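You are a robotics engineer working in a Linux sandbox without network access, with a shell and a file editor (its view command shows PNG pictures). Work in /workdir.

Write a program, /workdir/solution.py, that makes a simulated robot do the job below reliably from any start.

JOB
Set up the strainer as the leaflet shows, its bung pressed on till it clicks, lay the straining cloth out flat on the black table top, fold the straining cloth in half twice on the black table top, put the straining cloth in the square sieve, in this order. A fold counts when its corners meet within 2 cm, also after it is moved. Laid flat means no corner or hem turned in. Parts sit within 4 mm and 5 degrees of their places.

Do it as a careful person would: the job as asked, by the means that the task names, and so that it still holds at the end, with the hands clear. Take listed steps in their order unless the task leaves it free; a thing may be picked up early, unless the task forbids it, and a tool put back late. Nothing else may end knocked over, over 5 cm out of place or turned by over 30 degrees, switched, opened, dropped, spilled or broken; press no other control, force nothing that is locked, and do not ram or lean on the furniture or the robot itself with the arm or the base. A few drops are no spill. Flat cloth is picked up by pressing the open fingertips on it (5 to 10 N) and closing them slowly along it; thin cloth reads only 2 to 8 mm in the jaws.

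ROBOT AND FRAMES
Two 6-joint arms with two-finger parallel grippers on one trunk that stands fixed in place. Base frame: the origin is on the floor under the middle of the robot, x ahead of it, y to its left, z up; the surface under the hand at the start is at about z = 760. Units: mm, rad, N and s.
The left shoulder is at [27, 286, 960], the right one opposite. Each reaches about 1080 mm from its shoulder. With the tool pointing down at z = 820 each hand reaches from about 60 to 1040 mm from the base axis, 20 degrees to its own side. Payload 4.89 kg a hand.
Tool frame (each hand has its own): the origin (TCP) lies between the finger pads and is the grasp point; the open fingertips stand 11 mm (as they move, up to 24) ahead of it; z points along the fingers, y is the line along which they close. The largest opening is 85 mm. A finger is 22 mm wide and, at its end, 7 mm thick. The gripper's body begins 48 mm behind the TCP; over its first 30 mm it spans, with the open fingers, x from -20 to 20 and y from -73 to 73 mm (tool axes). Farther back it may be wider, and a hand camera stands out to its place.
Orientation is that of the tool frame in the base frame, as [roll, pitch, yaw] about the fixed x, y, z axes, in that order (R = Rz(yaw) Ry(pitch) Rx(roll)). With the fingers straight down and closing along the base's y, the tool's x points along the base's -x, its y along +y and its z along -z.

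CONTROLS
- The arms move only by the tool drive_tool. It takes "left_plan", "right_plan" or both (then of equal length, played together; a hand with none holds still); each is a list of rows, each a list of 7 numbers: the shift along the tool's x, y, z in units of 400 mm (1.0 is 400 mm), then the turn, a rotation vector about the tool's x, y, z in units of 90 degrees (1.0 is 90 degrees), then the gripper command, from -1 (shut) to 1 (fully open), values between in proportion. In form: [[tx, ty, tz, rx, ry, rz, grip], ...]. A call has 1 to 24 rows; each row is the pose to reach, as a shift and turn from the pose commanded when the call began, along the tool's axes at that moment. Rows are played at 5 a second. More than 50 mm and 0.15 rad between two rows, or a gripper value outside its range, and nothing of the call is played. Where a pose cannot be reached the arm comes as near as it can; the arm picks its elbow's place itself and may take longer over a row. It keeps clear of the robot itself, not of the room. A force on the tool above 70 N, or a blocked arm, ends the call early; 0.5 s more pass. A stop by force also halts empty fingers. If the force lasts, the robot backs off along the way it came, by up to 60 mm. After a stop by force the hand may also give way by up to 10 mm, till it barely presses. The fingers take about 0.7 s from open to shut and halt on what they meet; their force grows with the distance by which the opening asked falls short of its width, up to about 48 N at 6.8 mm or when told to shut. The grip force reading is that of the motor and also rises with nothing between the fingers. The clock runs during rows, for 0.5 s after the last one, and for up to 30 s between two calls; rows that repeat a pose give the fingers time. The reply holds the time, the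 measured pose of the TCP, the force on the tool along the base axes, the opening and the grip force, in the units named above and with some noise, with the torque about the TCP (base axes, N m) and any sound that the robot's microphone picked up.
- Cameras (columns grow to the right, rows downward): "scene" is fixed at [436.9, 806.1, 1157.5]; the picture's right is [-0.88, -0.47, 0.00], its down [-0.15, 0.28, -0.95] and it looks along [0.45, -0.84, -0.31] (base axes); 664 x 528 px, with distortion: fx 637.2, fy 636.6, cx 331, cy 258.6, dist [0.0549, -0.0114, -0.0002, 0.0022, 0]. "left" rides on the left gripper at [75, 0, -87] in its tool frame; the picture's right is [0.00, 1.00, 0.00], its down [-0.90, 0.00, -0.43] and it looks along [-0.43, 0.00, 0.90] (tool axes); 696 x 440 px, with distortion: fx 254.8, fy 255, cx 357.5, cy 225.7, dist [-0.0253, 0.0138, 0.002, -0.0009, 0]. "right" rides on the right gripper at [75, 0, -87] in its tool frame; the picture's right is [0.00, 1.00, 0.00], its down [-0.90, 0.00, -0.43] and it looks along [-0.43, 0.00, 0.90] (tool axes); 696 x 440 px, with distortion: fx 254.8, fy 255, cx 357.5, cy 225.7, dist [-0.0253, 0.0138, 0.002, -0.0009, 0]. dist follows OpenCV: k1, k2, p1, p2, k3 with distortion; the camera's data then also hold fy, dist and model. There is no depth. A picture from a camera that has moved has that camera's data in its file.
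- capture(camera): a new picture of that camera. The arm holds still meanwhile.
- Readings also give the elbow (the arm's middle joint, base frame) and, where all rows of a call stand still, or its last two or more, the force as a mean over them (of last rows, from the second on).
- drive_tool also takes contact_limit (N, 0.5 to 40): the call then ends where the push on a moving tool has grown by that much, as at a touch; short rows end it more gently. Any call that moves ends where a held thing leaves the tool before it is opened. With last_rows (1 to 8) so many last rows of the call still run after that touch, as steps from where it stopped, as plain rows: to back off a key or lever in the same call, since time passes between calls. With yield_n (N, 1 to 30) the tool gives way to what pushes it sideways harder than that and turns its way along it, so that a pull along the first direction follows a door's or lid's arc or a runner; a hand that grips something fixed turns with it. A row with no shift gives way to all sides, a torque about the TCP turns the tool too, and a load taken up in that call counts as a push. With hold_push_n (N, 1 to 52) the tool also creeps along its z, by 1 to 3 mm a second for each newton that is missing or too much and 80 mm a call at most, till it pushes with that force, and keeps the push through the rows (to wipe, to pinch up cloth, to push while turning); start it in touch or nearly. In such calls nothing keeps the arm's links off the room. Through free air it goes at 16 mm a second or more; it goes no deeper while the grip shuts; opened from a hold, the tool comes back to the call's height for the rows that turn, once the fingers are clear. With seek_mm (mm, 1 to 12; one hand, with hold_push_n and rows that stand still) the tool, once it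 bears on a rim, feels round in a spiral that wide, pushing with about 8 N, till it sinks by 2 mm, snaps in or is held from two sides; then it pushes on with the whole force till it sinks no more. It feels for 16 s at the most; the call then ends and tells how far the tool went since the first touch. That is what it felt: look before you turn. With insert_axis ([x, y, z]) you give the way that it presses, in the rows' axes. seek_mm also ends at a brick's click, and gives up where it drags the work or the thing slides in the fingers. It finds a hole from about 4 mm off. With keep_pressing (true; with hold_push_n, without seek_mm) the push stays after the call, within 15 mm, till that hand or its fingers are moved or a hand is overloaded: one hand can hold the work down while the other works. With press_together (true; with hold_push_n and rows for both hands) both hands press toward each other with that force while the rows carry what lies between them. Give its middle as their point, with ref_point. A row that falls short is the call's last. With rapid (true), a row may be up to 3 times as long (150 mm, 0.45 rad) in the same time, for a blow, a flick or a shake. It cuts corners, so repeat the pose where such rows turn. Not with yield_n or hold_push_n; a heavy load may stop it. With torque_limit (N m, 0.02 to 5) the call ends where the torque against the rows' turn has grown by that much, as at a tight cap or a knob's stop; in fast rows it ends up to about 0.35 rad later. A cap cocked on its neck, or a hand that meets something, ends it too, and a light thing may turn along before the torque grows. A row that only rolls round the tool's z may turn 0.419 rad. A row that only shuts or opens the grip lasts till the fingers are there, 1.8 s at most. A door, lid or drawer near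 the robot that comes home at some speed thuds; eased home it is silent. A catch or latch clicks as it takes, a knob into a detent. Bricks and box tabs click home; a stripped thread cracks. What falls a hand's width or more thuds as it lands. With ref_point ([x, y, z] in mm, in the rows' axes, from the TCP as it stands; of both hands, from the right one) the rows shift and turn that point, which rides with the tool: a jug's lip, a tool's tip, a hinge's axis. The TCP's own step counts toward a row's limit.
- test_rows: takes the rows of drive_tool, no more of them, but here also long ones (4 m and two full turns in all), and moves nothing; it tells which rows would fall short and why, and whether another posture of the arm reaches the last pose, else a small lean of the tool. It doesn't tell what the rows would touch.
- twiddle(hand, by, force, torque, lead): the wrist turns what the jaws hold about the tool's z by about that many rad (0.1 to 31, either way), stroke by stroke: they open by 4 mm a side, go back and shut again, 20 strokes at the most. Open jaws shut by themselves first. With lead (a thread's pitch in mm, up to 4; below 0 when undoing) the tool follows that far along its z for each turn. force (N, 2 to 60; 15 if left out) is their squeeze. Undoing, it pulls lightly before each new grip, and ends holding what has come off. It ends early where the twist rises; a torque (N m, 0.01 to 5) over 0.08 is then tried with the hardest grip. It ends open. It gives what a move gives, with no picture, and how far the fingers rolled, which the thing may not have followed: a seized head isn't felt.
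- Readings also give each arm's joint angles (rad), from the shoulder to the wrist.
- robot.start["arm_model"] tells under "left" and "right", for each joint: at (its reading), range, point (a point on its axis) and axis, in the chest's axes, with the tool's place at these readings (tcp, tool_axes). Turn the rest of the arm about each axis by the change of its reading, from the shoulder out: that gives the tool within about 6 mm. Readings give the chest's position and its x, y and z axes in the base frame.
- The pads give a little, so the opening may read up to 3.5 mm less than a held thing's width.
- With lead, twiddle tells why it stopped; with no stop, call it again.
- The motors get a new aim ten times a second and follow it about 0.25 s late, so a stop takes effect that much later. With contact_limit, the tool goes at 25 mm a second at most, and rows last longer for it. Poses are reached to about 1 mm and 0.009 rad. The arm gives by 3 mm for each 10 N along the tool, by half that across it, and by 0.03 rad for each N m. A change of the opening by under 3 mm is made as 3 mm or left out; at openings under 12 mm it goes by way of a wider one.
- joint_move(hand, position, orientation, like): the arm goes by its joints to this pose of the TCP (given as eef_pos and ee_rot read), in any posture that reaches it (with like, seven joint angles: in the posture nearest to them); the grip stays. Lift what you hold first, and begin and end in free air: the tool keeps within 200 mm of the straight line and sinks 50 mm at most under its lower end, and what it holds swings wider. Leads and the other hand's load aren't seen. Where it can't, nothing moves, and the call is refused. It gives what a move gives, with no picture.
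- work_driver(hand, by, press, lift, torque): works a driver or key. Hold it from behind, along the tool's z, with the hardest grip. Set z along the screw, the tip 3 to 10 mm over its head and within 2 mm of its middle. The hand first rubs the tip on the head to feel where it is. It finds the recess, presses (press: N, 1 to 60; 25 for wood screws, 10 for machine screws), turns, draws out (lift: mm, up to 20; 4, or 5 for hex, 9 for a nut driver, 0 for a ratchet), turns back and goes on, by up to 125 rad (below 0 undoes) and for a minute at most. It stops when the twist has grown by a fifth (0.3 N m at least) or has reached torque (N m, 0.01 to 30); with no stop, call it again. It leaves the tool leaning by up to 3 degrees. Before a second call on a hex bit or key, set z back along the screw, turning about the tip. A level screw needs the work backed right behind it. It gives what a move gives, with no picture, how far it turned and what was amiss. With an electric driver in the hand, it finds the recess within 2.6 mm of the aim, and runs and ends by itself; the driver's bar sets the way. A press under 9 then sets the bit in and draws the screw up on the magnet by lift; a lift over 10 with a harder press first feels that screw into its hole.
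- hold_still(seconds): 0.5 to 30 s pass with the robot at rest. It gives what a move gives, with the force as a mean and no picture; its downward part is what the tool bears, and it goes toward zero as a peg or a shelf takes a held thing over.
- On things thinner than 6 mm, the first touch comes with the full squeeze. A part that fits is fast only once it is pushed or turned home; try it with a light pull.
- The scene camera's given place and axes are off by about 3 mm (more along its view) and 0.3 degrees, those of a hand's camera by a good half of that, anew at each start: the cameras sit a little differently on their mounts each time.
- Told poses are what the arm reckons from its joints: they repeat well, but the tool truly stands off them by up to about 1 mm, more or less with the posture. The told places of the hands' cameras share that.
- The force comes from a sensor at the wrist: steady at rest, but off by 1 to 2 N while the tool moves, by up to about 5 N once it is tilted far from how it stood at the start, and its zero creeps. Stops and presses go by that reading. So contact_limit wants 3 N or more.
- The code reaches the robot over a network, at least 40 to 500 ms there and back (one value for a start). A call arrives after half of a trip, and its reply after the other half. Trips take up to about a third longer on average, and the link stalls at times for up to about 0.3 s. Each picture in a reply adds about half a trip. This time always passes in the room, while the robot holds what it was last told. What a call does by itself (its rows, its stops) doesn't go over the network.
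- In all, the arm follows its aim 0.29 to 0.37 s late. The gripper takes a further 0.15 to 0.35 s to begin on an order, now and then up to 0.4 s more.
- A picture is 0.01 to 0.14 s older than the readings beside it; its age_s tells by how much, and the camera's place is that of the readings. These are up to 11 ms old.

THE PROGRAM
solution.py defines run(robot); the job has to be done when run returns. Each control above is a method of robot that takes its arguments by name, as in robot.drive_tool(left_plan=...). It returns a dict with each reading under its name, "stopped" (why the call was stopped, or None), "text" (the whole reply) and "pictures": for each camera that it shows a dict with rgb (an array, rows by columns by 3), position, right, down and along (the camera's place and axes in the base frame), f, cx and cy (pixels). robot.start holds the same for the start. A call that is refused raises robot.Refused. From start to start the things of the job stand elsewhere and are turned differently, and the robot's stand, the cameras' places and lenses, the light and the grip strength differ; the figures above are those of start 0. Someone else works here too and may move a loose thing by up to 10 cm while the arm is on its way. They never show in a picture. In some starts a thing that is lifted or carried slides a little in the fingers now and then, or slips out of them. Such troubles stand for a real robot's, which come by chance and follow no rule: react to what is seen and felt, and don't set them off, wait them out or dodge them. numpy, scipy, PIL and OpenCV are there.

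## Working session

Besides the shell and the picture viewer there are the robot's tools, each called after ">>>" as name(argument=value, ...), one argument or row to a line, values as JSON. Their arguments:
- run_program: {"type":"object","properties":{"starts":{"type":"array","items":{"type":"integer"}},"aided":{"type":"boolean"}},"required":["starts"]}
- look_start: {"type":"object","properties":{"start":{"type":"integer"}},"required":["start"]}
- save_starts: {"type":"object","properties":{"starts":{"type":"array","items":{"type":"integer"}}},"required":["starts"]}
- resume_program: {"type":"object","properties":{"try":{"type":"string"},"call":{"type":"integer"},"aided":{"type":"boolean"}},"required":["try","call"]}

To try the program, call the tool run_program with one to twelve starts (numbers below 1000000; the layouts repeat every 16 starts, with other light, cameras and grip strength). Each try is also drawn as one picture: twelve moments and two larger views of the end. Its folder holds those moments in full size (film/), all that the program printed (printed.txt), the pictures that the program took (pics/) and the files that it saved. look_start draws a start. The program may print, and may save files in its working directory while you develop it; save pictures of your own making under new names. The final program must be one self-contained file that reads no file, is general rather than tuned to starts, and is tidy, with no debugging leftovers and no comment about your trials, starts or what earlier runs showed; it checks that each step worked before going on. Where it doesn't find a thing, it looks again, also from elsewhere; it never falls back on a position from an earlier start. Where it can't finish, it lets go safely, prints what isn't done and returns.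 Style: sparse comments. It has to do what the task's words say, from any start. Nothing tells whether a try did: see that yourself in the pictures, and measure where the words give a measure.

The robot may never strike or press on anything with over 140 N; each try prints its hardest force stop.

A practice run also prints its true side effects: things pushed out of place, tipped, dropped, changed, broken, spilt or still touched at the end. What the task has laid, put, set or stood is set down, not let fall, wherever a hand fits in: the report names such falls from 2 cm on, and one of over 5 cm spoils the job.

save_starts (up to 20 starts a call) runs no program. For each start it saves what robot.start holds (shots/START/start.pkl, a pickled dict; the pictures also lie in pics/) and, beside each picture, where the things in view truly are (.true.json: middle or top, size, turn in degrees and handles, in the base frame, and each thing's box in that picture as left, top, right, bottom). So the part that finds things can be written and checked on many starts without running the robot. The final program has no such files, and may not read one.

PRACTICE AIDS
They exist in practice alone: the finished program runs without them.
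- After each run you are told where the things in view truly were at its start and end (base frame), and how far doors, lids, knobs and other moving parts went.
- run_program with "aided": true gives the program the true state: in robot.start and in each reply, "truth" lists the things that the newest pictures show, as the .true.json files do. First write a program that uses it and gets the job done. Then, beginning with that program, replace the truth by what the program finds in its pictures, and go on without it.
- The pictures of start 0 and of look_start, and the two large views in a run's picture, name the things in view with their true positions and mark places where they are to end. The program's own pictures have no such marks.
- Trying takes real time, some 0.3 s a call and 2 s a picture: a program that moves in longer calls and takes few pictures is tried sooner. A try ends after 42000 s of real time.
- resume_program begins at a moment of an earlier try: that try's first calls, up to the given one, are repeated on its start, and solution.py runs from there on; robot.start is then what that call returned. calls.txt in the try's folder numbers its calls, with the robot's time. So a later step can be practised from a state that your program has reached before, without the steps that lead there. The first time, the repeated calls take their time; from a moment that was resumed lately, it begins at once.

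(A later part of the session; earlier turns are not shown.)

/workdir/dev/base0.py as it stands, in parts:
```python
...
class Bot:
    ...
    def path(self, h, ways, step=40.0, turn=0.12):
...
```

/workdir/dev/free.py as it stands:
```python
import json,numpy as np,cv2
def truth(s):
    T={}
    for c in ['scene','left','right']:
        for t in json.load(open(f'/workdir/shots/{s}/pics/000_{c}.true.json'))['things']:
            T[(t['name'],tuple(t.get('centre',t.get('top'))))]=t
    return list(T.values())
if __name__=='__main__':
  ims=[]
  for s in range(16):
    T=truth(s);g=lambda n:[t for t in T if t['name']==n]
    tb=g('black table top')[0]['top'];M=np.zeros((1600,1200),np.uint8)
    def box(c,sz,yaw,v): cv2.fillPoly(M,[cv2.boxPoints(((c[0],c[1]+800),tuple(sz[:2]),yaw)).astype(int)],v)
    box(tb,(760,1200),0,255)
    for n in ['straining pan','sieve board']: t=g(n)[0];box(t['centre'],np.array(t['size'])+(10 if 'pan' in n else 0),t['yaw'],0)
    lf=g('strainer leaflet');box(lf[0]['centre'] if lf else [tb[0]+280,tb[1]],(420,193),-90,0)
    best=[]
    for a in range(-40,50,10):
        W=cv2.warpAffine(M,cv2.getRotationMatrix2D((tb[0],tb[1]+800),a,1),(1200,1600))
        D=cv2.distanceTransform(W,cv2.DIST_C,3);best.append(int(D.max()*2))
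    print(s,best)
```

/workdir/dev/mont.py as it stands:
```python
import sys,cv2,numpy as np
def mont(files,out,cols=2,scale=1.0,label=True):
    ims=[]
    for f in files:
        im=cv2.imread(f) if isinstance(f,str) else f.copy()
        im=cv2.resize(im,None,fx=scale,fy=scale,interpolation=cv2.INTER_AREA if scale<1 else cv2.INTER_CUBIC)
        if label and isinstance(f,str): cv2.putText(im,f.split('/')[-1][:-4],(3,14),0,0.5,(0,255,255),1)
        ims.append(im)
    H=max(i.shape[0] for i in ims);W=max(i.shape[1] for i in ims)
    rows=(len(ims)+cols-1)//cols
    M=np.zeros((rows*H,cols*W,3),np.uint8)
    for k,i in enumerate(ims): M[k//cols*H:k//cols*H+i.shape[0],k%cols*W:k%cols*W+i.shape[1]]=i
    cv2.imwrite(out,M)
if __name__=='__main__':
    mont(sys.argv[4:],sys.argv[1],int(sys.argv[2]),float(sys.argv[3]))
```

View /workdir/tmp/a.png

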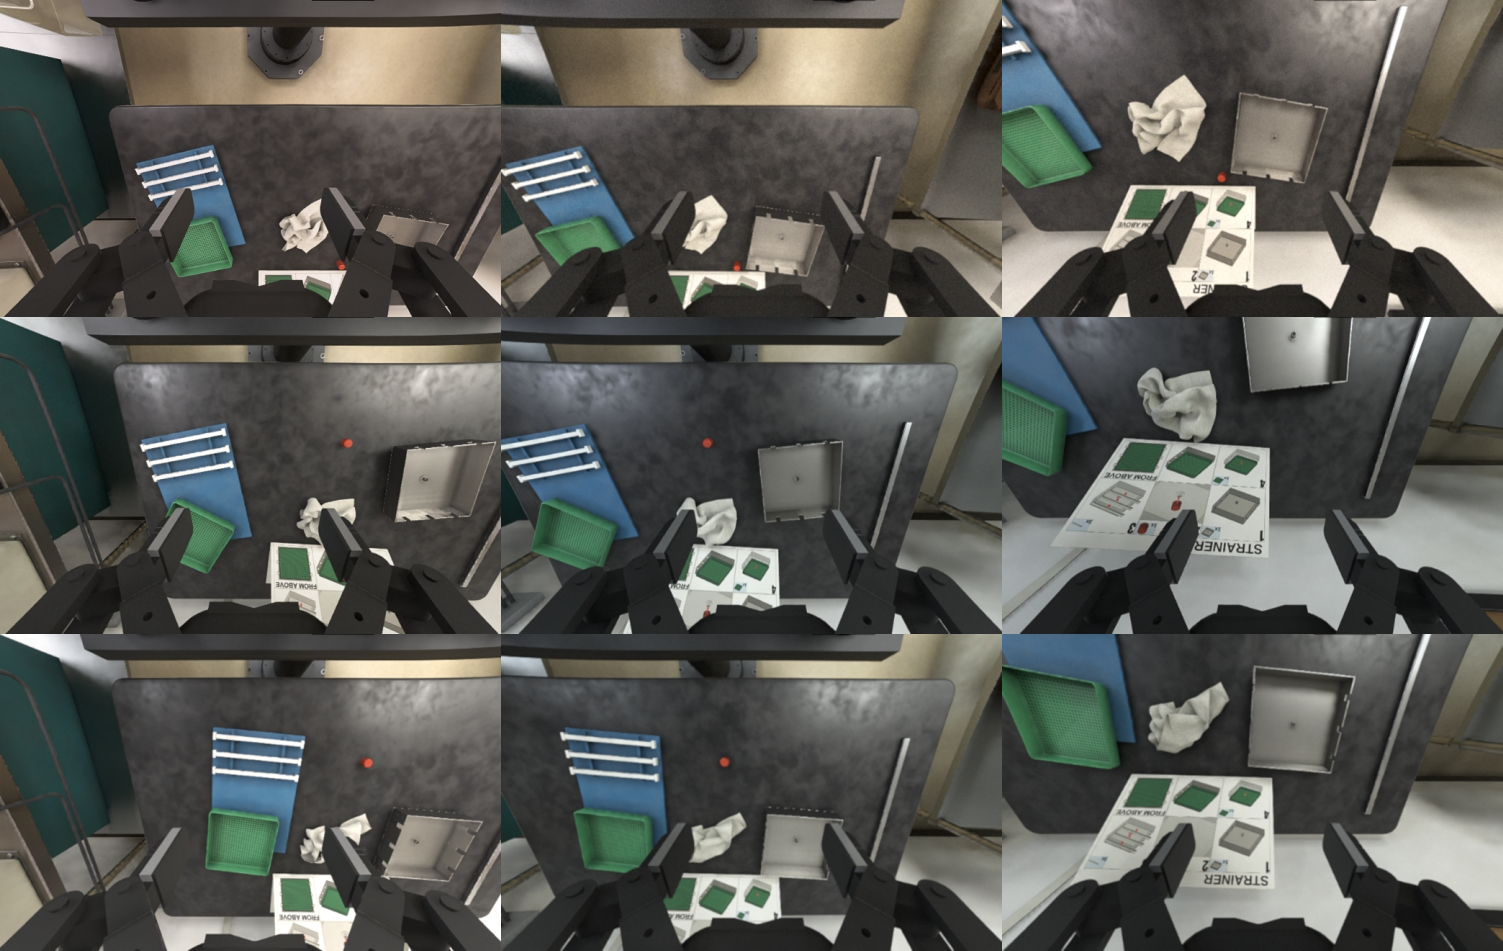

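```bash
cd /workdir; cat > dev/a_head.py <<'EOF'
"""Sets up the strainer, then spreads the straining cloth, folds it twice and puts it in the sieve."""
import cv2
import numpy as np
from scipy import ndimage
from scipy.optimize import least_squares
from scipy.spatial.transform import Rotation

TABLE = 760.0
HANDS = ("left", "right")
OTHER = {"left": "right", "right": "left"}
UP = np.array([0.0, 0.0, 1.0])
CAMERA_AT = np.array([75.0, 0.0, -87.0])

PAN_SIDE, PAN_HEIGHT = 220.0, 60.0
NOTCHES, NOTCH_WIDTH, NOTCH_FLOOR = (-70.0, 0.0, 70.0), 13.4, 38.0
NIPPLE_TOP = 19.0
BAR_LENGTH, BAR_WIDTH, BAR_HEIGHT, HEAD_LENGTH, HEAD_WIDTH = 241.0, 12.0, 11.0, 8.0, 20.0
SIEVE_SIDE, SIEVE_HEIGHT = 208.0, 36.0
BUNG_SIZE = 24.0
BOARD_HEIGHT, RAIL_HEIGHT = 8.0, 16.0


class GiveUp(Exception):
    pass


# ---------------------------------------------------------------- geometry

def wrap(a, period=2 * np.pi):
    return (a + period / 2) % period - period / 2


def unit(v):
    return np.asarray(v, float) / max(np.linalg.norm(v), 1e-9)


def norm(v):
    return float(np.linalg.norm(v))


def bearing(v):
    return float(np.arctan2(v[1], v[0]))


def toward(a):
    return np.array([np.cos(a), np.sin(a), 0.0])


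def at(xy, z):
    return np.array([xy[0], xy[1], z], float)


def turn(rotvec):
    return Rotation.from_rotvec(rotvec).as_matrix()


def down(heading=0.0, lean=0.0, roll=0.0):
    """Fingers down with the camera behind them as seen along the heading.

    lean points the fingers along the heading, roll points them to its left."""
    return turn(UP * heading) @ turn([roll, 0, 0]) @ turn([0, -lean, 0]) @ np.diag([-1.0, 1.0, -1.0])


def heading_of(R):
    return bearing(R[:, 1]) - np.pi / 2


def tip_length(opening):
    return float(np.interp(opening, [0, 20, 40, 60, 85], [24.2, 24.2, 22.7, 19.0, 11.0]))


def square(centre, yaw, side, other=None):
    half = np.array([[1, 1], [-1, 1], [-1, -1], [1, -1]]) * [side / 2, (other or side) / 2]
    return np.asarray(centre, float)[:2] + half @ turn(UP * yaw)[:2, :2].T


def box_corners(x, y, z):
    return np.array([[a, b, c] for a in x for b in y for c in z], float)

EOF
cat > dev/b_view.py <<'EOF'

# ---------------------------------------------------------------- pictures

class View:
    """A picture, its camera, and the pixels that the gripper doesn't hide."""

    def __init__(self, reply, camera, mount=None):
        pic = reply["pictures"][camera]
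        self.rgb = np.ascontiguousarray(pic["rgb"])
        u, _, vt = np.linalg.svd(np.array([pic["right"], pic["down"], pic["along"]], float))
        self.told = np.array(pic["position"], float), u @ vt
        self.K = np.array([[pic["f"], 0, pic["cx"]], [0, pic.get("fy", pic["f"]), pic["cy"]], [0, 0, 1.0]])
        self.dist = np.array(pic.get("dist", np.zeros(5)), float)
        self.remount(np.zeros(6) if mount is None else mount)
        self.clear = np.full(self.rgb.shape[:2], 255, np.uint8)
        self.clear[:3] = self.clear[-3:] = self.clear[:, :3] = self.clear[:, -3:] = 0
        if camera in HANDS:
            self.tcp = np.array(reply[camera + "_eef_pos"], float)
            self.tool = Rotation.from_euler("xyz", reply[camera + "_ee_rot"]).as_matrix()
            self.hide_gripper(reply[camera + "_gripper_width"])
        self.colour = self.balanced()
        self.grey = self.colour.mean(2)

    def remount(self, mount):
        """Applies the camera's mounting error: a shift and a turn in its own axes."""
        pos, axes = self.told
        self.pos, self.axes = pos + mount[:3] @ axes, turn(mount[3:]) @ axes

    def hide(self, points, margin=9):
        hull = cv2.convexHull(np.clip(self.project(points), -2000, 2000).astype(np.int32))
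        cv2.fillConvexPoly(self.clear, hull, 0)
        cv2.polylines(self.clear, [hull], True, 0, 2 * margin)

    def hide_gripper(self, opening):
        w, tip = opening / 2, tip_length(opening)
        for s in (-1, 1):
            pad = box_corners((-11, 11), (s * w, s * (w + 8)), (tip, tip - 38))
            back = box_corners((-13, 13), (s * (w + 2), s * (w + 18)), (tip - 22, tip - 48))
            joint = box_corners((-18, 18), (s * (w + 2), s * (w + 34)), (tip - 44, tip - 52))
            root = box_corners((-18, 18), (s * 10, s * 68), (-78,))
            for part in (pad, back, np.vstack([joint, root])):
                self.hide(self.tcp + part @ self.tool.T)
        self.hide(self.tcp + box_corners((-30, 25), (-30, 30), (-66, -90)) @ self.tool.T)

    def balanced(self):
        """The picture with the table's grey made neutral."""
        img = self.rgb.astype(np.float32)
        px = cv2.blur(img, (5, 5))[::4, ::4][self.clear[::4, ::4] > 0] + 1
        ratio = np.log(px / px.mean(1, keepdims=True))
        level = px.mean(1)
        plain = (np.ptp(ratio, axis=1) < 0.45) & (level > 25) & (level < np.percentile(level, 70))
        cast = np.median(ratio[plain], axis=0) if plain.sum() > 50 else np.zeros(3)
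        return img * np.exp(-cast).astype(np.float32)

    def project(self, points):
        c = (np.asarray(points, float) - self.pos) @ self.axes.T
        depth = np.maximum(c[..., 2], 1e-3)
        x, y = np.clip(c[..., 0] / depth, -4, 4), np.clip(c[..., 1] / depth, -4, 4)
        k1, k2, p1, p2, k3 = self.dist
        r2 = np.minimum(x * x + y * y, 3.2)
        gain = 1 + r2 * (k1 + r2 * (k2 + r2 * k3))
        u = x * gain + 2 * p1 * x * y + p2 * (r2 + 2 * x * x)
        v = y * gain + p1 * (r2 + 2 * y * y) + 2 * p2 * x * y
        return np.stack([self.K[0, 0] * u + self.K[0, 2], self.K[1, 1] * v + self.K[1, 2]], -1)

    def rays(self, px):
        px = np.asarray(px, float)
        flat = cv2.undistortPoints(px.reshape(-1, 1, 2), self.K, self.dist).reshape(-1, 2)
        d = np.c_[flat, np.ones(len(flat))] @ self.axes
        return (d / np.linalg.norm(d, axis=1, keepdims=True)).reshape(*px.shape[:-1], 3)

    def on_plane(self, px, z):
        d = self.rays(px)
        return self.pos + d * ((z - self.pos[2]) / np.minimum(d[..., 2:], -1e-3))

    def pick(self, image, px):
        px = np.asarray(px, np.float32)
        flat = px if px.ndim == 3 else px.reshape(1, -1, 2)
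        out = cv2.remap(image, flat[..., 0], flat[..., 1], cv2.INTER_LINEAR)
        return out if px.ndim == 3 else out[0]

    def sample(self, image, points):
        return self.pick(image, self.project(points))

    def sees(self, points):
        return self.sample(self.clear, points) > 250

    def tint(self, channel):
        """How far one colour stands above the other two, as a share of the brightness."""
        img = cv2.GaussianBlur(self.colour, (0, 0), 0.7)
        return (img[..., channel] - np.delete(img, channel, 2).max(2)) / (img.max(2) + 15)


class Grid:
    """A raster over the table: rows run along x, columns along y."""

    def __init__(self, low, high, step):
        self.low, self.step = np.array(low[:2], float), step
        self.shape = tuple(int(n) for n in np.ceil((np.array(high[:2]) - self.low) / step))
        self.xy = self.low + step * np.stack(np.indices(self.shape), -1)

    def plane(self, z):
        return np.dstack([self.xy, np.full(self.shape, z)])

    def cell(self, xy):
        return (np.asarray(xy, float)[..., :2] - self.low) / self.step

    def place(self, cell):
        return self.low + self.step * np.asarray(cell, float)

    def value(self, image, xy, outside=0):
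        cells = np.moveaxis(np.atleast_2d(self.cell(xy)), -1, 0)
        return ndimage.map_coordinates(image, cells, order=0, cval=outside)

    def polygon(self, corners):
        mask = np.zeros(self.shape, np.uint8)
        cv2.fillPoly(mask, [np.round(self.cell(corners)[:, ::-1] * 16).astype(np.int32)], 1, shift=4)
        return mask > 0


def blobs(mask, least):
    """The mask's connected parts of at least so many pixels, the largest first."""
    count, labels, stats, _ = cv2.connectedComponentsWithStats(mask.astype(np.uint8))
    order = sorted(range(1, count), key=lambda i: -stats[i, cv2.CC_STAT_AREA])
    return [labels == i for i in order if stats[i, cv2.CC_STAT_AREA] >= least]


def disc(radius):
    return cv2.getStructuringElement(cv2.MORPH_ELLIPSE, (2 * int(radius) + 1,) * 2)


def morph(mask, how, radius):
    return cv2.morphologyEx(mask.astype(np.uint8), how, disc(radius)) > 0


def find_edges(view, image, points, outward, reach):
    """For outline points: where the image falls off most steeply going outward, within reach pixels."""
    px = view.project(points)
    normal = view.project(points + outward) - px
    along = view.project(points + np.cross(UP, outward)) - px
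    along /= np.linalg.norm(along, axis=1, keepdims=True) + 1e-9
    normal -= along * (normal * along).sum(1, keepdims=True)
    normal /= np.linalg.norm(normal, axis=1, keepdims=True) + 1e-9
    steps = np.arange(-reach - 1, reach + 1.01, 0.25)
    line = px[:, None] + steps[:, None] * normal[:, None]
    profile = sum(view.pick(image, line + k * along[:, None]) for k in (-1.5, -0.5, 0.5, 1.5)) / 4
    fall = -ndimage.gaussian_filter1d(profile, 2.5, axis=1, order=1, mode="nearest") * 4
    best = 4 + np.argmax(fall[:, 4:-4] * (1 - 0.4 * (steps[4:-4] / reach) ** 2), axis=1)
    rows = np.arange(len(px))
    for _ in range(3):
        best = np.clip(best + np.argmax([fall[rows, best + k] for k in (-1, 0, 1)], axis=0) - 1, 1, len(steps) - 2)
    a, b, c = (fall[rows, best + k] for k in (-1, 0, 1))
    offset = steps[best] + 0.25 * np.clip(0.5 * (a - c) / np.minimum(a - 2 * b + c, -1e-9), -1, 1)
    seen = view.pick(view.clear, line).min(1) > 250
    return px + offset[:, None] * normal, normal, np.where(seen, b, np.nan)


def fit_outline(views, images, outline, start, spread, least, reaches, mount=None):
    """Fits outline(pose, view) -> (points, outward) to the pictures; with mount, the camera's place too.

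    Returns the pose, the mount, and the share of the visible outline that lies on an edge."""
    n = len(start)
    prior = np.r_[start, [] if mount is None else np.zeros(6)]
    spread = np.r_[spread, [] if mount is None else [2.5, 2.5, 4.0, 0.004, 0.004, 0.004]]
    x, share = np.r_[start, [] if mount is None else mount], 0.0

    def misses(x):
        out = []
        for view, (px, normal, use) in zip(views, found):
            if mount is not None:
                view.remount(x[n:])
            out.append(((view.project(outline(x[:n], view)[0][use]) - px[use]) * normal[use]).sum(1))
        return np.concatenate(out)

    def cost(x):
        r = misses(x) / scale
        return np.r_[0.5 * np.sign(r) * np.sqrt(np.log1p(r * r)), (x - prior) / spread]

    for reach in reaches:
        found, visible = [], 0
        for view, image in zip(views, images):
            px, normal, strength = find_edges(view, image, *outline(x[:n], view), reach)
            found.append((px, normal, np.nan_to_num(strength) > least))
            visible += np.isfinite(strength).sum()
        if sum(use.sum() for _, _, use in found) < 15:
            return x[:n], x[n:], 0.0
        scale = max(0.3, reach / 6)
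        x = least_squares(cost, x, x_scale=spread, max_nfev=25).x
        share = (np.abs(misses(x)) < 1.0).sum() / visible
    return x[:n], x[n:], share

EOF
cat > dev/c_parts.py <<'EOF'

# ---------------------------------------------------------------- the parts in pictures

def square_outline(side, along):
    """Points on the four sides of a square about the origin, and their outward directions."""
    sides = [toward(k * np.pi / 2) for k in range(4)]
    points = [d * side / 2 + np.outer(along, np.cross(UP, d)) for d in sides]
    return np.vstack(points), np.repeat(sides, len(along), axis=0)


def pan_outline(pose, view=None):
    """pose: x, y, yaw, side. The bars run along the pan's x."""
    along = np.r_[-104:-80:4, -59:-10:4, 11:60:4, 84:105:4]
    points, outward = square_outline(pose[3], along)
    R = turn(UP * pose[2])
    return at(pose, TABLE + PAN_HEIGHT) + points @ R.T, outward @ R.T


def sieve_frame(pose):
    return turn([pose[4], pose[5], 0]) @ turn(UP * pose[3])


def sieve_outline(pose, view=None):
    """pose: the middle of the rim, yaw, two tilts, side."""
    points, outward = square_outline(pose[6], np.arange(-88, 89, 5.5))
    R = sieve_frame(pose)
    points, outward = pose[:3] + points @ R.T, outward @ R.T
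    if view is not None:
        points -= np.outer(((view.pos - points) * outward).sum(1) > 0, R[:, 2] * SIEVE_HEIGHT)
    return points, outward


def search_pan(views):
    """The pan's place and its yaw up to a quarter turn: a square of edges at the height of its rim."""
    grid = Grid((200, -500), (1200, 800), 2.0)
    plane = grid.plane(TABLE + PAN_HEIGHT)
    slopes, foreign = [], np.zeros(grid.shape, np.float32)
    for view in views:
        flat, seen = np.log(view.sample(view.grey, plane) + 20), view.sees(plane)
        seen = morph(seen, cv2.MORPH_ERODE, 2)
        slopes.append([cv2.Sobel(flat, cv2.CV_32F, *d, ksize=3) * seen / 8 for d in ((0, 1), (1, 0))] + [seen])
        coloured = np.maximum(view.tint(1), view.tint(2)) > 0.12
        foreign = np.maximum(foreign, view.sample(coloured.astype(np.float32), plane) * seen)
    weight = np.maximum(sum(s[2].astype(np.float32) for s in slopes), 1.5)
    plain = cv2.blur(foreign, (90, 90)) < 0.04
    half, size = PAN_SIDE / 2 / grid.step, 171
    best = (0.0, None)
    for yaw in np.radians(np.arange(0, 90, 2.0)):
        sides = []
        for k in range(4):
            d = toward(yaw + k * np.pi / 2)[:2]
            fall = sum(np.clip(-(gx * d[0] + gy * d[1]), 0, 0.08) for gx, gy, _ in slopes) / weight
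            ends = size // 2 + half * (d + np.outer([-0.95, 0.95], [-d[1], d[0]]))
            kernel = np.zeros((size, size), np.float32)
            cv2.line(kernel, *(tuple(int(round(16 * c)) for c in e[::-1]) for e in ends), 1.0, 1, shift=4)
            sides.append(cv2.filter2D(cv2.dilate(fall.astype(np.float32), disc(1)), -1, kernel / kernel.sum()))
        score = (np.mean(sides, 0) + np.min(sides, 0)) * plain
        cell = np.unravel_index(np.argmax(score), grid.shape)
        if score[cell] > best[0]:
            best = score[cell], np.r_[grid.place(cell), yaw, PAN_SIDE]
    return best[1] if best[0] > 0.06 else None


def notch_evidence(views, pose):
    """How much more the rim is broken at the notches' places on the pan's x walls than on its y walls."""
    score = np.zeros(2)
    offsets = np.arange(-14, 14.1, 1.0)
    for view in views:
        for k in range(4):
            d = toward(pose[2] + k * np.pi / 2)
            for notch in NOTCHES:
                rim = at(pose, TABLE + PAN_HEIGHT) + d * (pose[3] / 2 - 1.5)
                rim = rim + np.outer(notch + offsets, np.cross(UP, d))
                if view.sees(rim).all():
                    level = np.log(view.sample(view.grey, rim) + 10)
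                    gap = level[np.abs(offsets) < 5].mean()
                    score[k % 2] += np.clip(min(level[:5].mean(), level[-5:].mean()) - gap, -0.3, 0.3)
    return score[0] - score[1]

EOF
cat > dev/t.py <<'EOF'
import sys,glob,json,pickle,time
sys.path.insert(0,'/workdir/dev')
for _f in sorted(glob.glob('/workdir/dev/[a-y]_*.py')): exec(compile(open(_f).read(),_f,'exec'))
from mont import mont
np.set_printoptions(precision=2,suppress=True,linewidth=200)
def load(f,mount=None):
    d=pickle.load(open(f,'rb'))
    pic,r=d[0],d[1]
    if len(d)>2 and mount is None: mount=d[2]
    cam='scene' if pic['rgb'].shape[0]==528 else min(HANDS,key=lambda h:norm(np.array(r[h+'_eef_pos'])+Rotation.from_euler('xyz',r[h+'_ee_rot']).as_matrix()@CAMERA_AT-pic['position']))
    r=dict(r);r['pictures']={cam:pic};v=View(r,cam,mount);v.reply=r;v.cam=cam
    return v
def things(r,name): return [t for t in r['truth'] if t['name']==name and 'centre' in t]
def bgr(v): return v.rgb[...,::-1].copy()
def dots(im,px,col=(0,0,255),r=1):
    for p in np.atleast_2d(px):
        if np.isfinite(p).all(): cv2.circle(im,(int(p[0]*16),int(p[1]*16)),r*16,col,-1,cv2.LINE_AA,4)
    return im
EOF
cat > tmp/t1.py <<'EOF'
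exec(open('/workdir/dev/t.py').read())
for D in sorted(glob.glob('runs/008_*')):
    S=[load(f) for f in sorted(glob.glob(D+'/p_0[1-4]*'))]
    t=[x for v in S for x in things(v.reply,'straining pan')][0]
    t0=time.time();p=search_pan(S);t1=time.time()
    V=[load(f) for f in sorted(glob.glob(D+'/p_*pan*'))]
    x,m,sh=fit_outline(V,[v.grey for v in V],pan_outline,p,[20,20,.2,1],2,(8,4,2.5,2),np.zeros(6))
    print(D[-2:],t['centre'][:2],t['yaw'],'coarse',p[:2],round(np.degrees(p[2])),'fit',x[:2],round(np.degrees(x[2]),2),x[3].round(2),m[:3],np.degrees(m[3:]),round(sh,2),'notch',notch_evidence(V,x).round(1),'t',round(t1-t0,1),round(time.time()-t1,1))
    per=[fit_outline([v],[v.grey],pan_outline,x,[20,20,.2,3],2,(2.5,2)) for v in V]
    print('    per view',*[np.r_[(q[0]-x)[:2],np.degrees(q[0][2]-x[2]),q[0][3]-x[3]] for q in per])
    V=[load(f) for f in sorted(glob.glob(D+'/p_*sieve*'))]
ims=[]
for f in ['runs/008_start26/p_07_pan1.pkl','runs/007_start1/p_01_pinched.pkl']:
    v=load(f);im=bgr(v);im[v.clear==0,2]=120;ims.append(im)
mont(ims,'tmp/a.png',2,.8)
EOF
python3 tmp/t1.py
```

```text
Traceback (most recent call last):
  File "/workdir/tmp/t1.py", line 3, in <module>
    S=[load(f) for f in sorted(glob.glob(D+'/p_0[1-4]*'))]
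       ~~~~^^^
  File "<string>", line 10, in load
  File "<string>", line 10, in <lambda>
KeyError: 'left_eef_pos'
```

View /workdir/tmp/a.png

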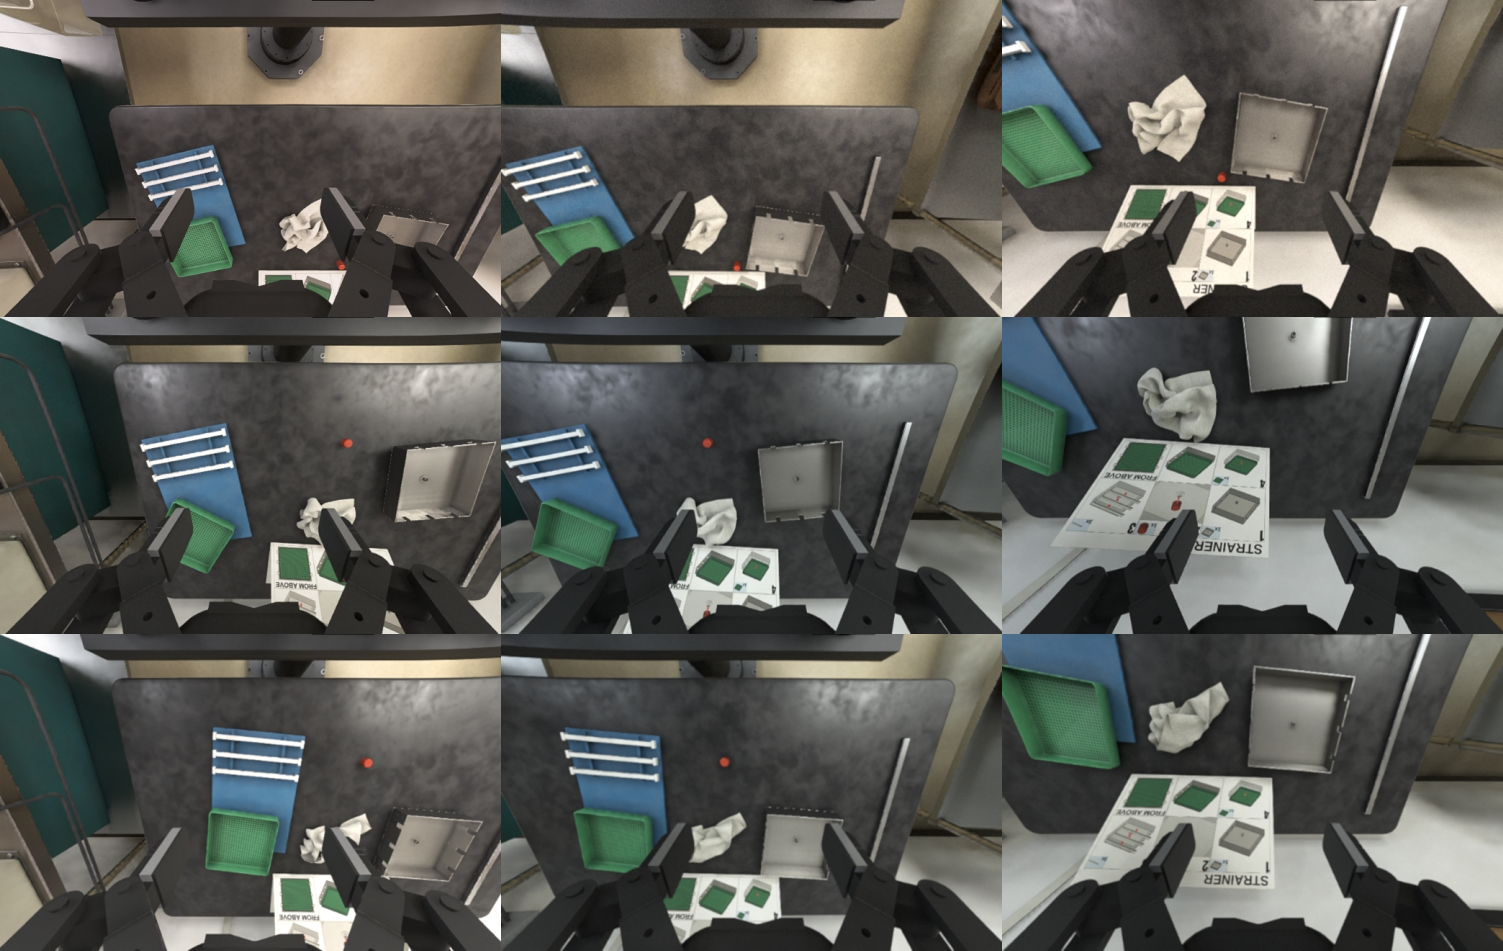

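```bash
cd /workdir; python3 - <<'EOF'
import re,pickle,numpy as np
from scipy.spatial.transform import Rotation
d=pickle.load(open('runs/008_start16/p_01_sl0.pkl','rb'));print(d[1].keys(),d[1]['text'][:400])
for s in (0,1,2,5):
  st=pickle.load(open(f'shots/{s}/start.pkl','rb'))
  for h in ('left','right'):
    p=st['pictures'][h];R=Rotation.from_euler('xyz',st[h+'_ee_rot']).as_matrix()
    print((R.T@(p['position']-st[h+'_eef_pos'])).round(1),(R.T@p['along']).round(4),(R.T@p['right']).round(4),p['f'])
s=open('dev/b_view.py').read()
s=s.replace('''    def __init__(self, reply, camera, mount=None):
        pic = reply["pictures"][camera]
''','''    def __init__(self, pic, opening=None, mount=None):
''').replace('''        if camera in HANDS:
            self.tcp = np.array(reply[camera + "_eef_pos"], float)
            self.tool = Rotation.from_euler("xyz", reply[camera + "_ee_rot"]).as_matrix()
            self.hide_gripper(reply[camera + "_gripper_width"])
''','''        if opening is not None:
            self.tool = self.told[1].T @ CAMERA_AXES
            self.tcp = self.told[0] - self.tool @ CAMERA_AT
            self.hide_gripper(opening)
''')
open('dev/b_view.py','w').write(s)
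s=open('dev/a_head.py').read()
s=s.replace('''-87.0])
''','''-87.0])
CAMERA_AXES = np.array([[0.0, 1.0, 0.0], [-0.9026, 0.0, -0.4305], [-0.4305, 0.0, 0.9026]])
''',1)
open('dev/a_head.py','w').write(s)
s=open('dev/t.py').read()
a=s.index('def load');b=s.index('def things')
s=s[:a]+'''def load(f,mount=None,opening=85):
    d=pickle.load(open(f,'rb'))
    pic,r=d[0],d[1]
    if len(d)>2:
        opening=d[2]
        if mount is None: mount=d[3]
    v=View(pic,None if pic['rgb'].shape[0]==528 else opening,mount);v.reply=r
    return v
'''+s[b:]
open('dev/t.py','w').write(s)
EOF
sed -i "s/v=load(f);im=bgr(v)/v=load(f,None,1.5 if '007' in f else 85);im=bgr(v)/" tmp/t1.py; python3 tmp/t1.py
```

```text
dict_keys(['stopped', 'text', 'taken', 'truth']) taken
[ 75.5  -0.8 -87.6] [-4.309e-01  2.000e-04  9.024e-01] [-2.e-04  1.e+00 -3.e-04] 254.8
[ 74.9  -1.6 -86.7] [-4.299e-01 -3.000e-04  9.029e-01] [-1.e-04  1.e+00  4.e-04] 254.8
[ 76.   -0.1 -87.7] [-4.318e-01  2.000e-04  9.020e-01] [ 2.e-04  1.e+00 -1.e-04] 254.8
[ 76.6  -1.2 -86.1] [-4.317e-01  1.000e-04  9.020e-01] [-1.e-03  1.e+00 -6.e-04] 254.8
[ 75.4  -1.1 -87.6] [-0.431   0.0013  0.9024] [ 9.e-04  1.e+00 -1.e-03] 254.8
[ 74.5  -1.2 -86.7] [-0.4314  0.0012  0.9021] [ 9.e-04  1.e+00 -8.e-04] 254.8
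[ 75.8  -0.6 -87.4] [-4.307e-01 -8.000e-04  9.024e-01] [-1.e-04  1.e+00  9.e-04] 254.8
[ 76.3  -1.1 -86.5] [-4.310e-01 -6.000e-04  9.024e-01] [-9.e-04  1.e+00  2.e-04] 254.8
16 [820.0, 320.0] 2.0 coarse [820. 318.] 2 fit [820.18 319.26] 1.75 221.07 [ 0.17 -1.28  1.38] [ 0.11 -0.17 -0.13] 1.0 notch 7.4 t 4.1 0.5
    per view [-0.16 -0.09  0.01  0.28] [ 0.01  0.09  0.06 -0.05] [ 0.06 -0.1   0.03 -0.2 ] [-0.01  0.37 -0.02  0.22]
18 [644.0, 215.0] -148.0 coarse [638. 214.] 32 fit [641.79 215.03] 31.53 220.7 [ 1.46  1.69 -0.76] [ 0.18 -0.29 -0.17] 0.99 notch 6.1 t 3.9 0.5
    per view [-0.15 -0.01 -0.1   0.04] [ 0.01  0.08 -0.02  0.08] [ 0.06  0.08  0.05 -0.2 ] [-0.03  0.2   0.08 -0.14]
19 [806.0, 313.0] 170.0 coarse [804. 312.] 80 fit [806.59 312.86] 80.32 221.29 [-0.19 -1.4  -1.05] [ 0.13 -0.04 -0.2 ] 1.0 notch -7.4 t 4.2 0.4
    per view [ 0.05  0.05  0.05 -0.03] [-0.01 -0.01 -0.01  0.12] [-0.14 -0.01 -0.01 -0.  ] [ 0.01  0.13 -0.09 -0.06]
21 [739.0, 355.0] -43.0 coarse [736. 352.] 46 fit [739.25 353.54] 46.79 220.94 [-0.29  0.8  -6.62] [ 0.05 -0.04 -0.31] 1.0 notch -6.1 t 4.2 0.6
    per view [-0.25  0.05 -0.   -0.01] [ 0.29  0.23 -0.05 -0.12] [-0.07 -0.09 -0.01 -0.02] [ 0.1   0.05 -0.03 -0.04]
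23 [602.0, 342.0] -81.0 coarse [600. 340.] 10 fit [601.45 342.24] 9.24 221.15 [1.19 0.92 0.23] [ 0.11 -0.13 -0.11] 0.97 notch -6.4 t 4.1 0.6
    per view [0.24 0.03 0.   0.22] [ 0.11 -0.37  0.01  0.5 ] [-0.2   0.19  0.05 -0.31] [ 0.02 -0.23 -0.04 -0.08]
24 [561.0, 418.0] 4.0 coarse [558. 418.] 4 fit [561.07 418.59] 3.97 220.6 [-0.57 -0.21 -1.44] [ 0.21  0.04 -0.15] 1.0 notch 6.7 t 3.9 0.4
    per view [-0.01  0.03  0.05  0.  ] [-0.05  0.03  0.06  0.19] [-0.07 -0.11 -0.07 -0.1 ] [-0.02  0.3  -0.05  0.08]
26 [518.0, 347.0] 6.0 coarse [516. 346.] 6 fit [516.65 347.11] 5.56 220.48 [-2.16 -1.53 -0.13] [ 0.02 -0.11 -0.2 ] 1.0 notch 7.6 t 3.6 0.4
    per view [-0.21 -0.01  0.01 -0.16] [0.07 0.12 0.03 0.05] [ 0.06 -0.18  0.03  0.18] [-0.03  0.33 -0.06  0.06]
31 [678.0, 359.0] 85.0 coarse [676. 360.] 84 fit [678.19 357.48] 85.12 221.83 [-0.12  1.47  0.74] [-0.09 -0.1  -0.13] 1.0 notch 6.9 t 4.4 0.6
    per view [ 0.04 -0.1  -0.03  0.07] [-0.01  0.1   0.04  0.23] [-0.05  0.1  -0.01 -0.08] [ 0.04 -0.02 -0.01 -0.07]
```

```bash
cd /workdir
sed -i 's/^PAN_SIDE, PAN_HEIGHT = 220.0/PAN_SIDE, PAN_HEIGHT = 221.0/' dev/a_head.py
cat > tmp/t2.py <<'EOF'
exec(open('/workdir/dev/t.py').read())
from free import truth
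rows=[]
ims=[]
for s in range(16):
    st=pickle.load(open(f'shots/{s}/start.pkl','rb'));T=truth(s);g=lambda n:[t for t in T if t['name']==n and 'centre' in t][0]
    for cam in ['left','right']:
        v=View(st['pictures'][cam],85)
        def val(img,P):
            P=np.atleast_2d(P);ok=v.sees(P)
            return np.median(v.sample(img,P)[ok]) if ok.any() else np.nan
        c=v.colour;yel=cv2.GaussianBlur((c[...,0]+c[...,1])/2-c[...,2],(0,0),1.5)/(v.grey+10)
        bung=np.array(g('drain bung')['centre'])+[0,0,12]
        b=g('sieve board');bp=np.array(b['centre'])+np.outer(np.arange(-100,100,10),toward(np.radians(b['yaw'])))
        sv=g('square sieve');sp=sieve_outline(np.r_[np.array(sv['centre'])+[0,0,14],np.radians(sv['yaw']),0,0,200])[0]
        cl=np.array(g('straining cloth')['centre'])+np.random.randn(200,3)*[25,25,0]
        gr=Grid((400,-150),(520,0),4).plane(760).reshape(-1,3)
        ok=v.sees(cl);cg=v.sample(v.grey,cl)[ok]
        rows.append([val(v.tint(0),bung),val(v.tint(1),sp),val(v.tint(2),bp),val(yel,cl),val(yel,gr),*(np.percentile(cg,[5,50]) if ok.sum()>20 else (np.nan,np.nan)),val(v.grey,gr)])
        if cam=='left' and s in (0,8,9,11,13,14):
            ims.append(np.hstack([bgr(v)[:330],cv2.cvtColor(np.clip(128+yel*800,0,255).astype(np.uint8),cv2.COLOR_GRAY2BGR)[:330]]))
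rows=np.array(rows)
print('red green blue clothyel tableyel cloth5 cloth50 table')
for q in (0,10,50,90,100): print(q,np.nanpercentile(rows,q,axis=0))
mont(ims,'tmp/a.png',2,.53)
EOF
python3 tmp/t2.py
```

```text
red green blue clothyel tableyel cloth5 cloth50 table
0 [  0.47   0.17   0.05   0.01  -0.23  60.45 127.62  51.27]
10 [  0.48   0.21   0.2    0.03  -0.06  71.19 139.93  65.89]
50 [  0.53   0.23   0.21   0.04  -0.03 100.58 167.28  89.96]
90 [  0.55   0.26   0.22   0.06   0.   138.69 205.06 133.97]
100 [  0.56   0.27   0.22   0.06   0.   153.5  237.38 196.01]
```

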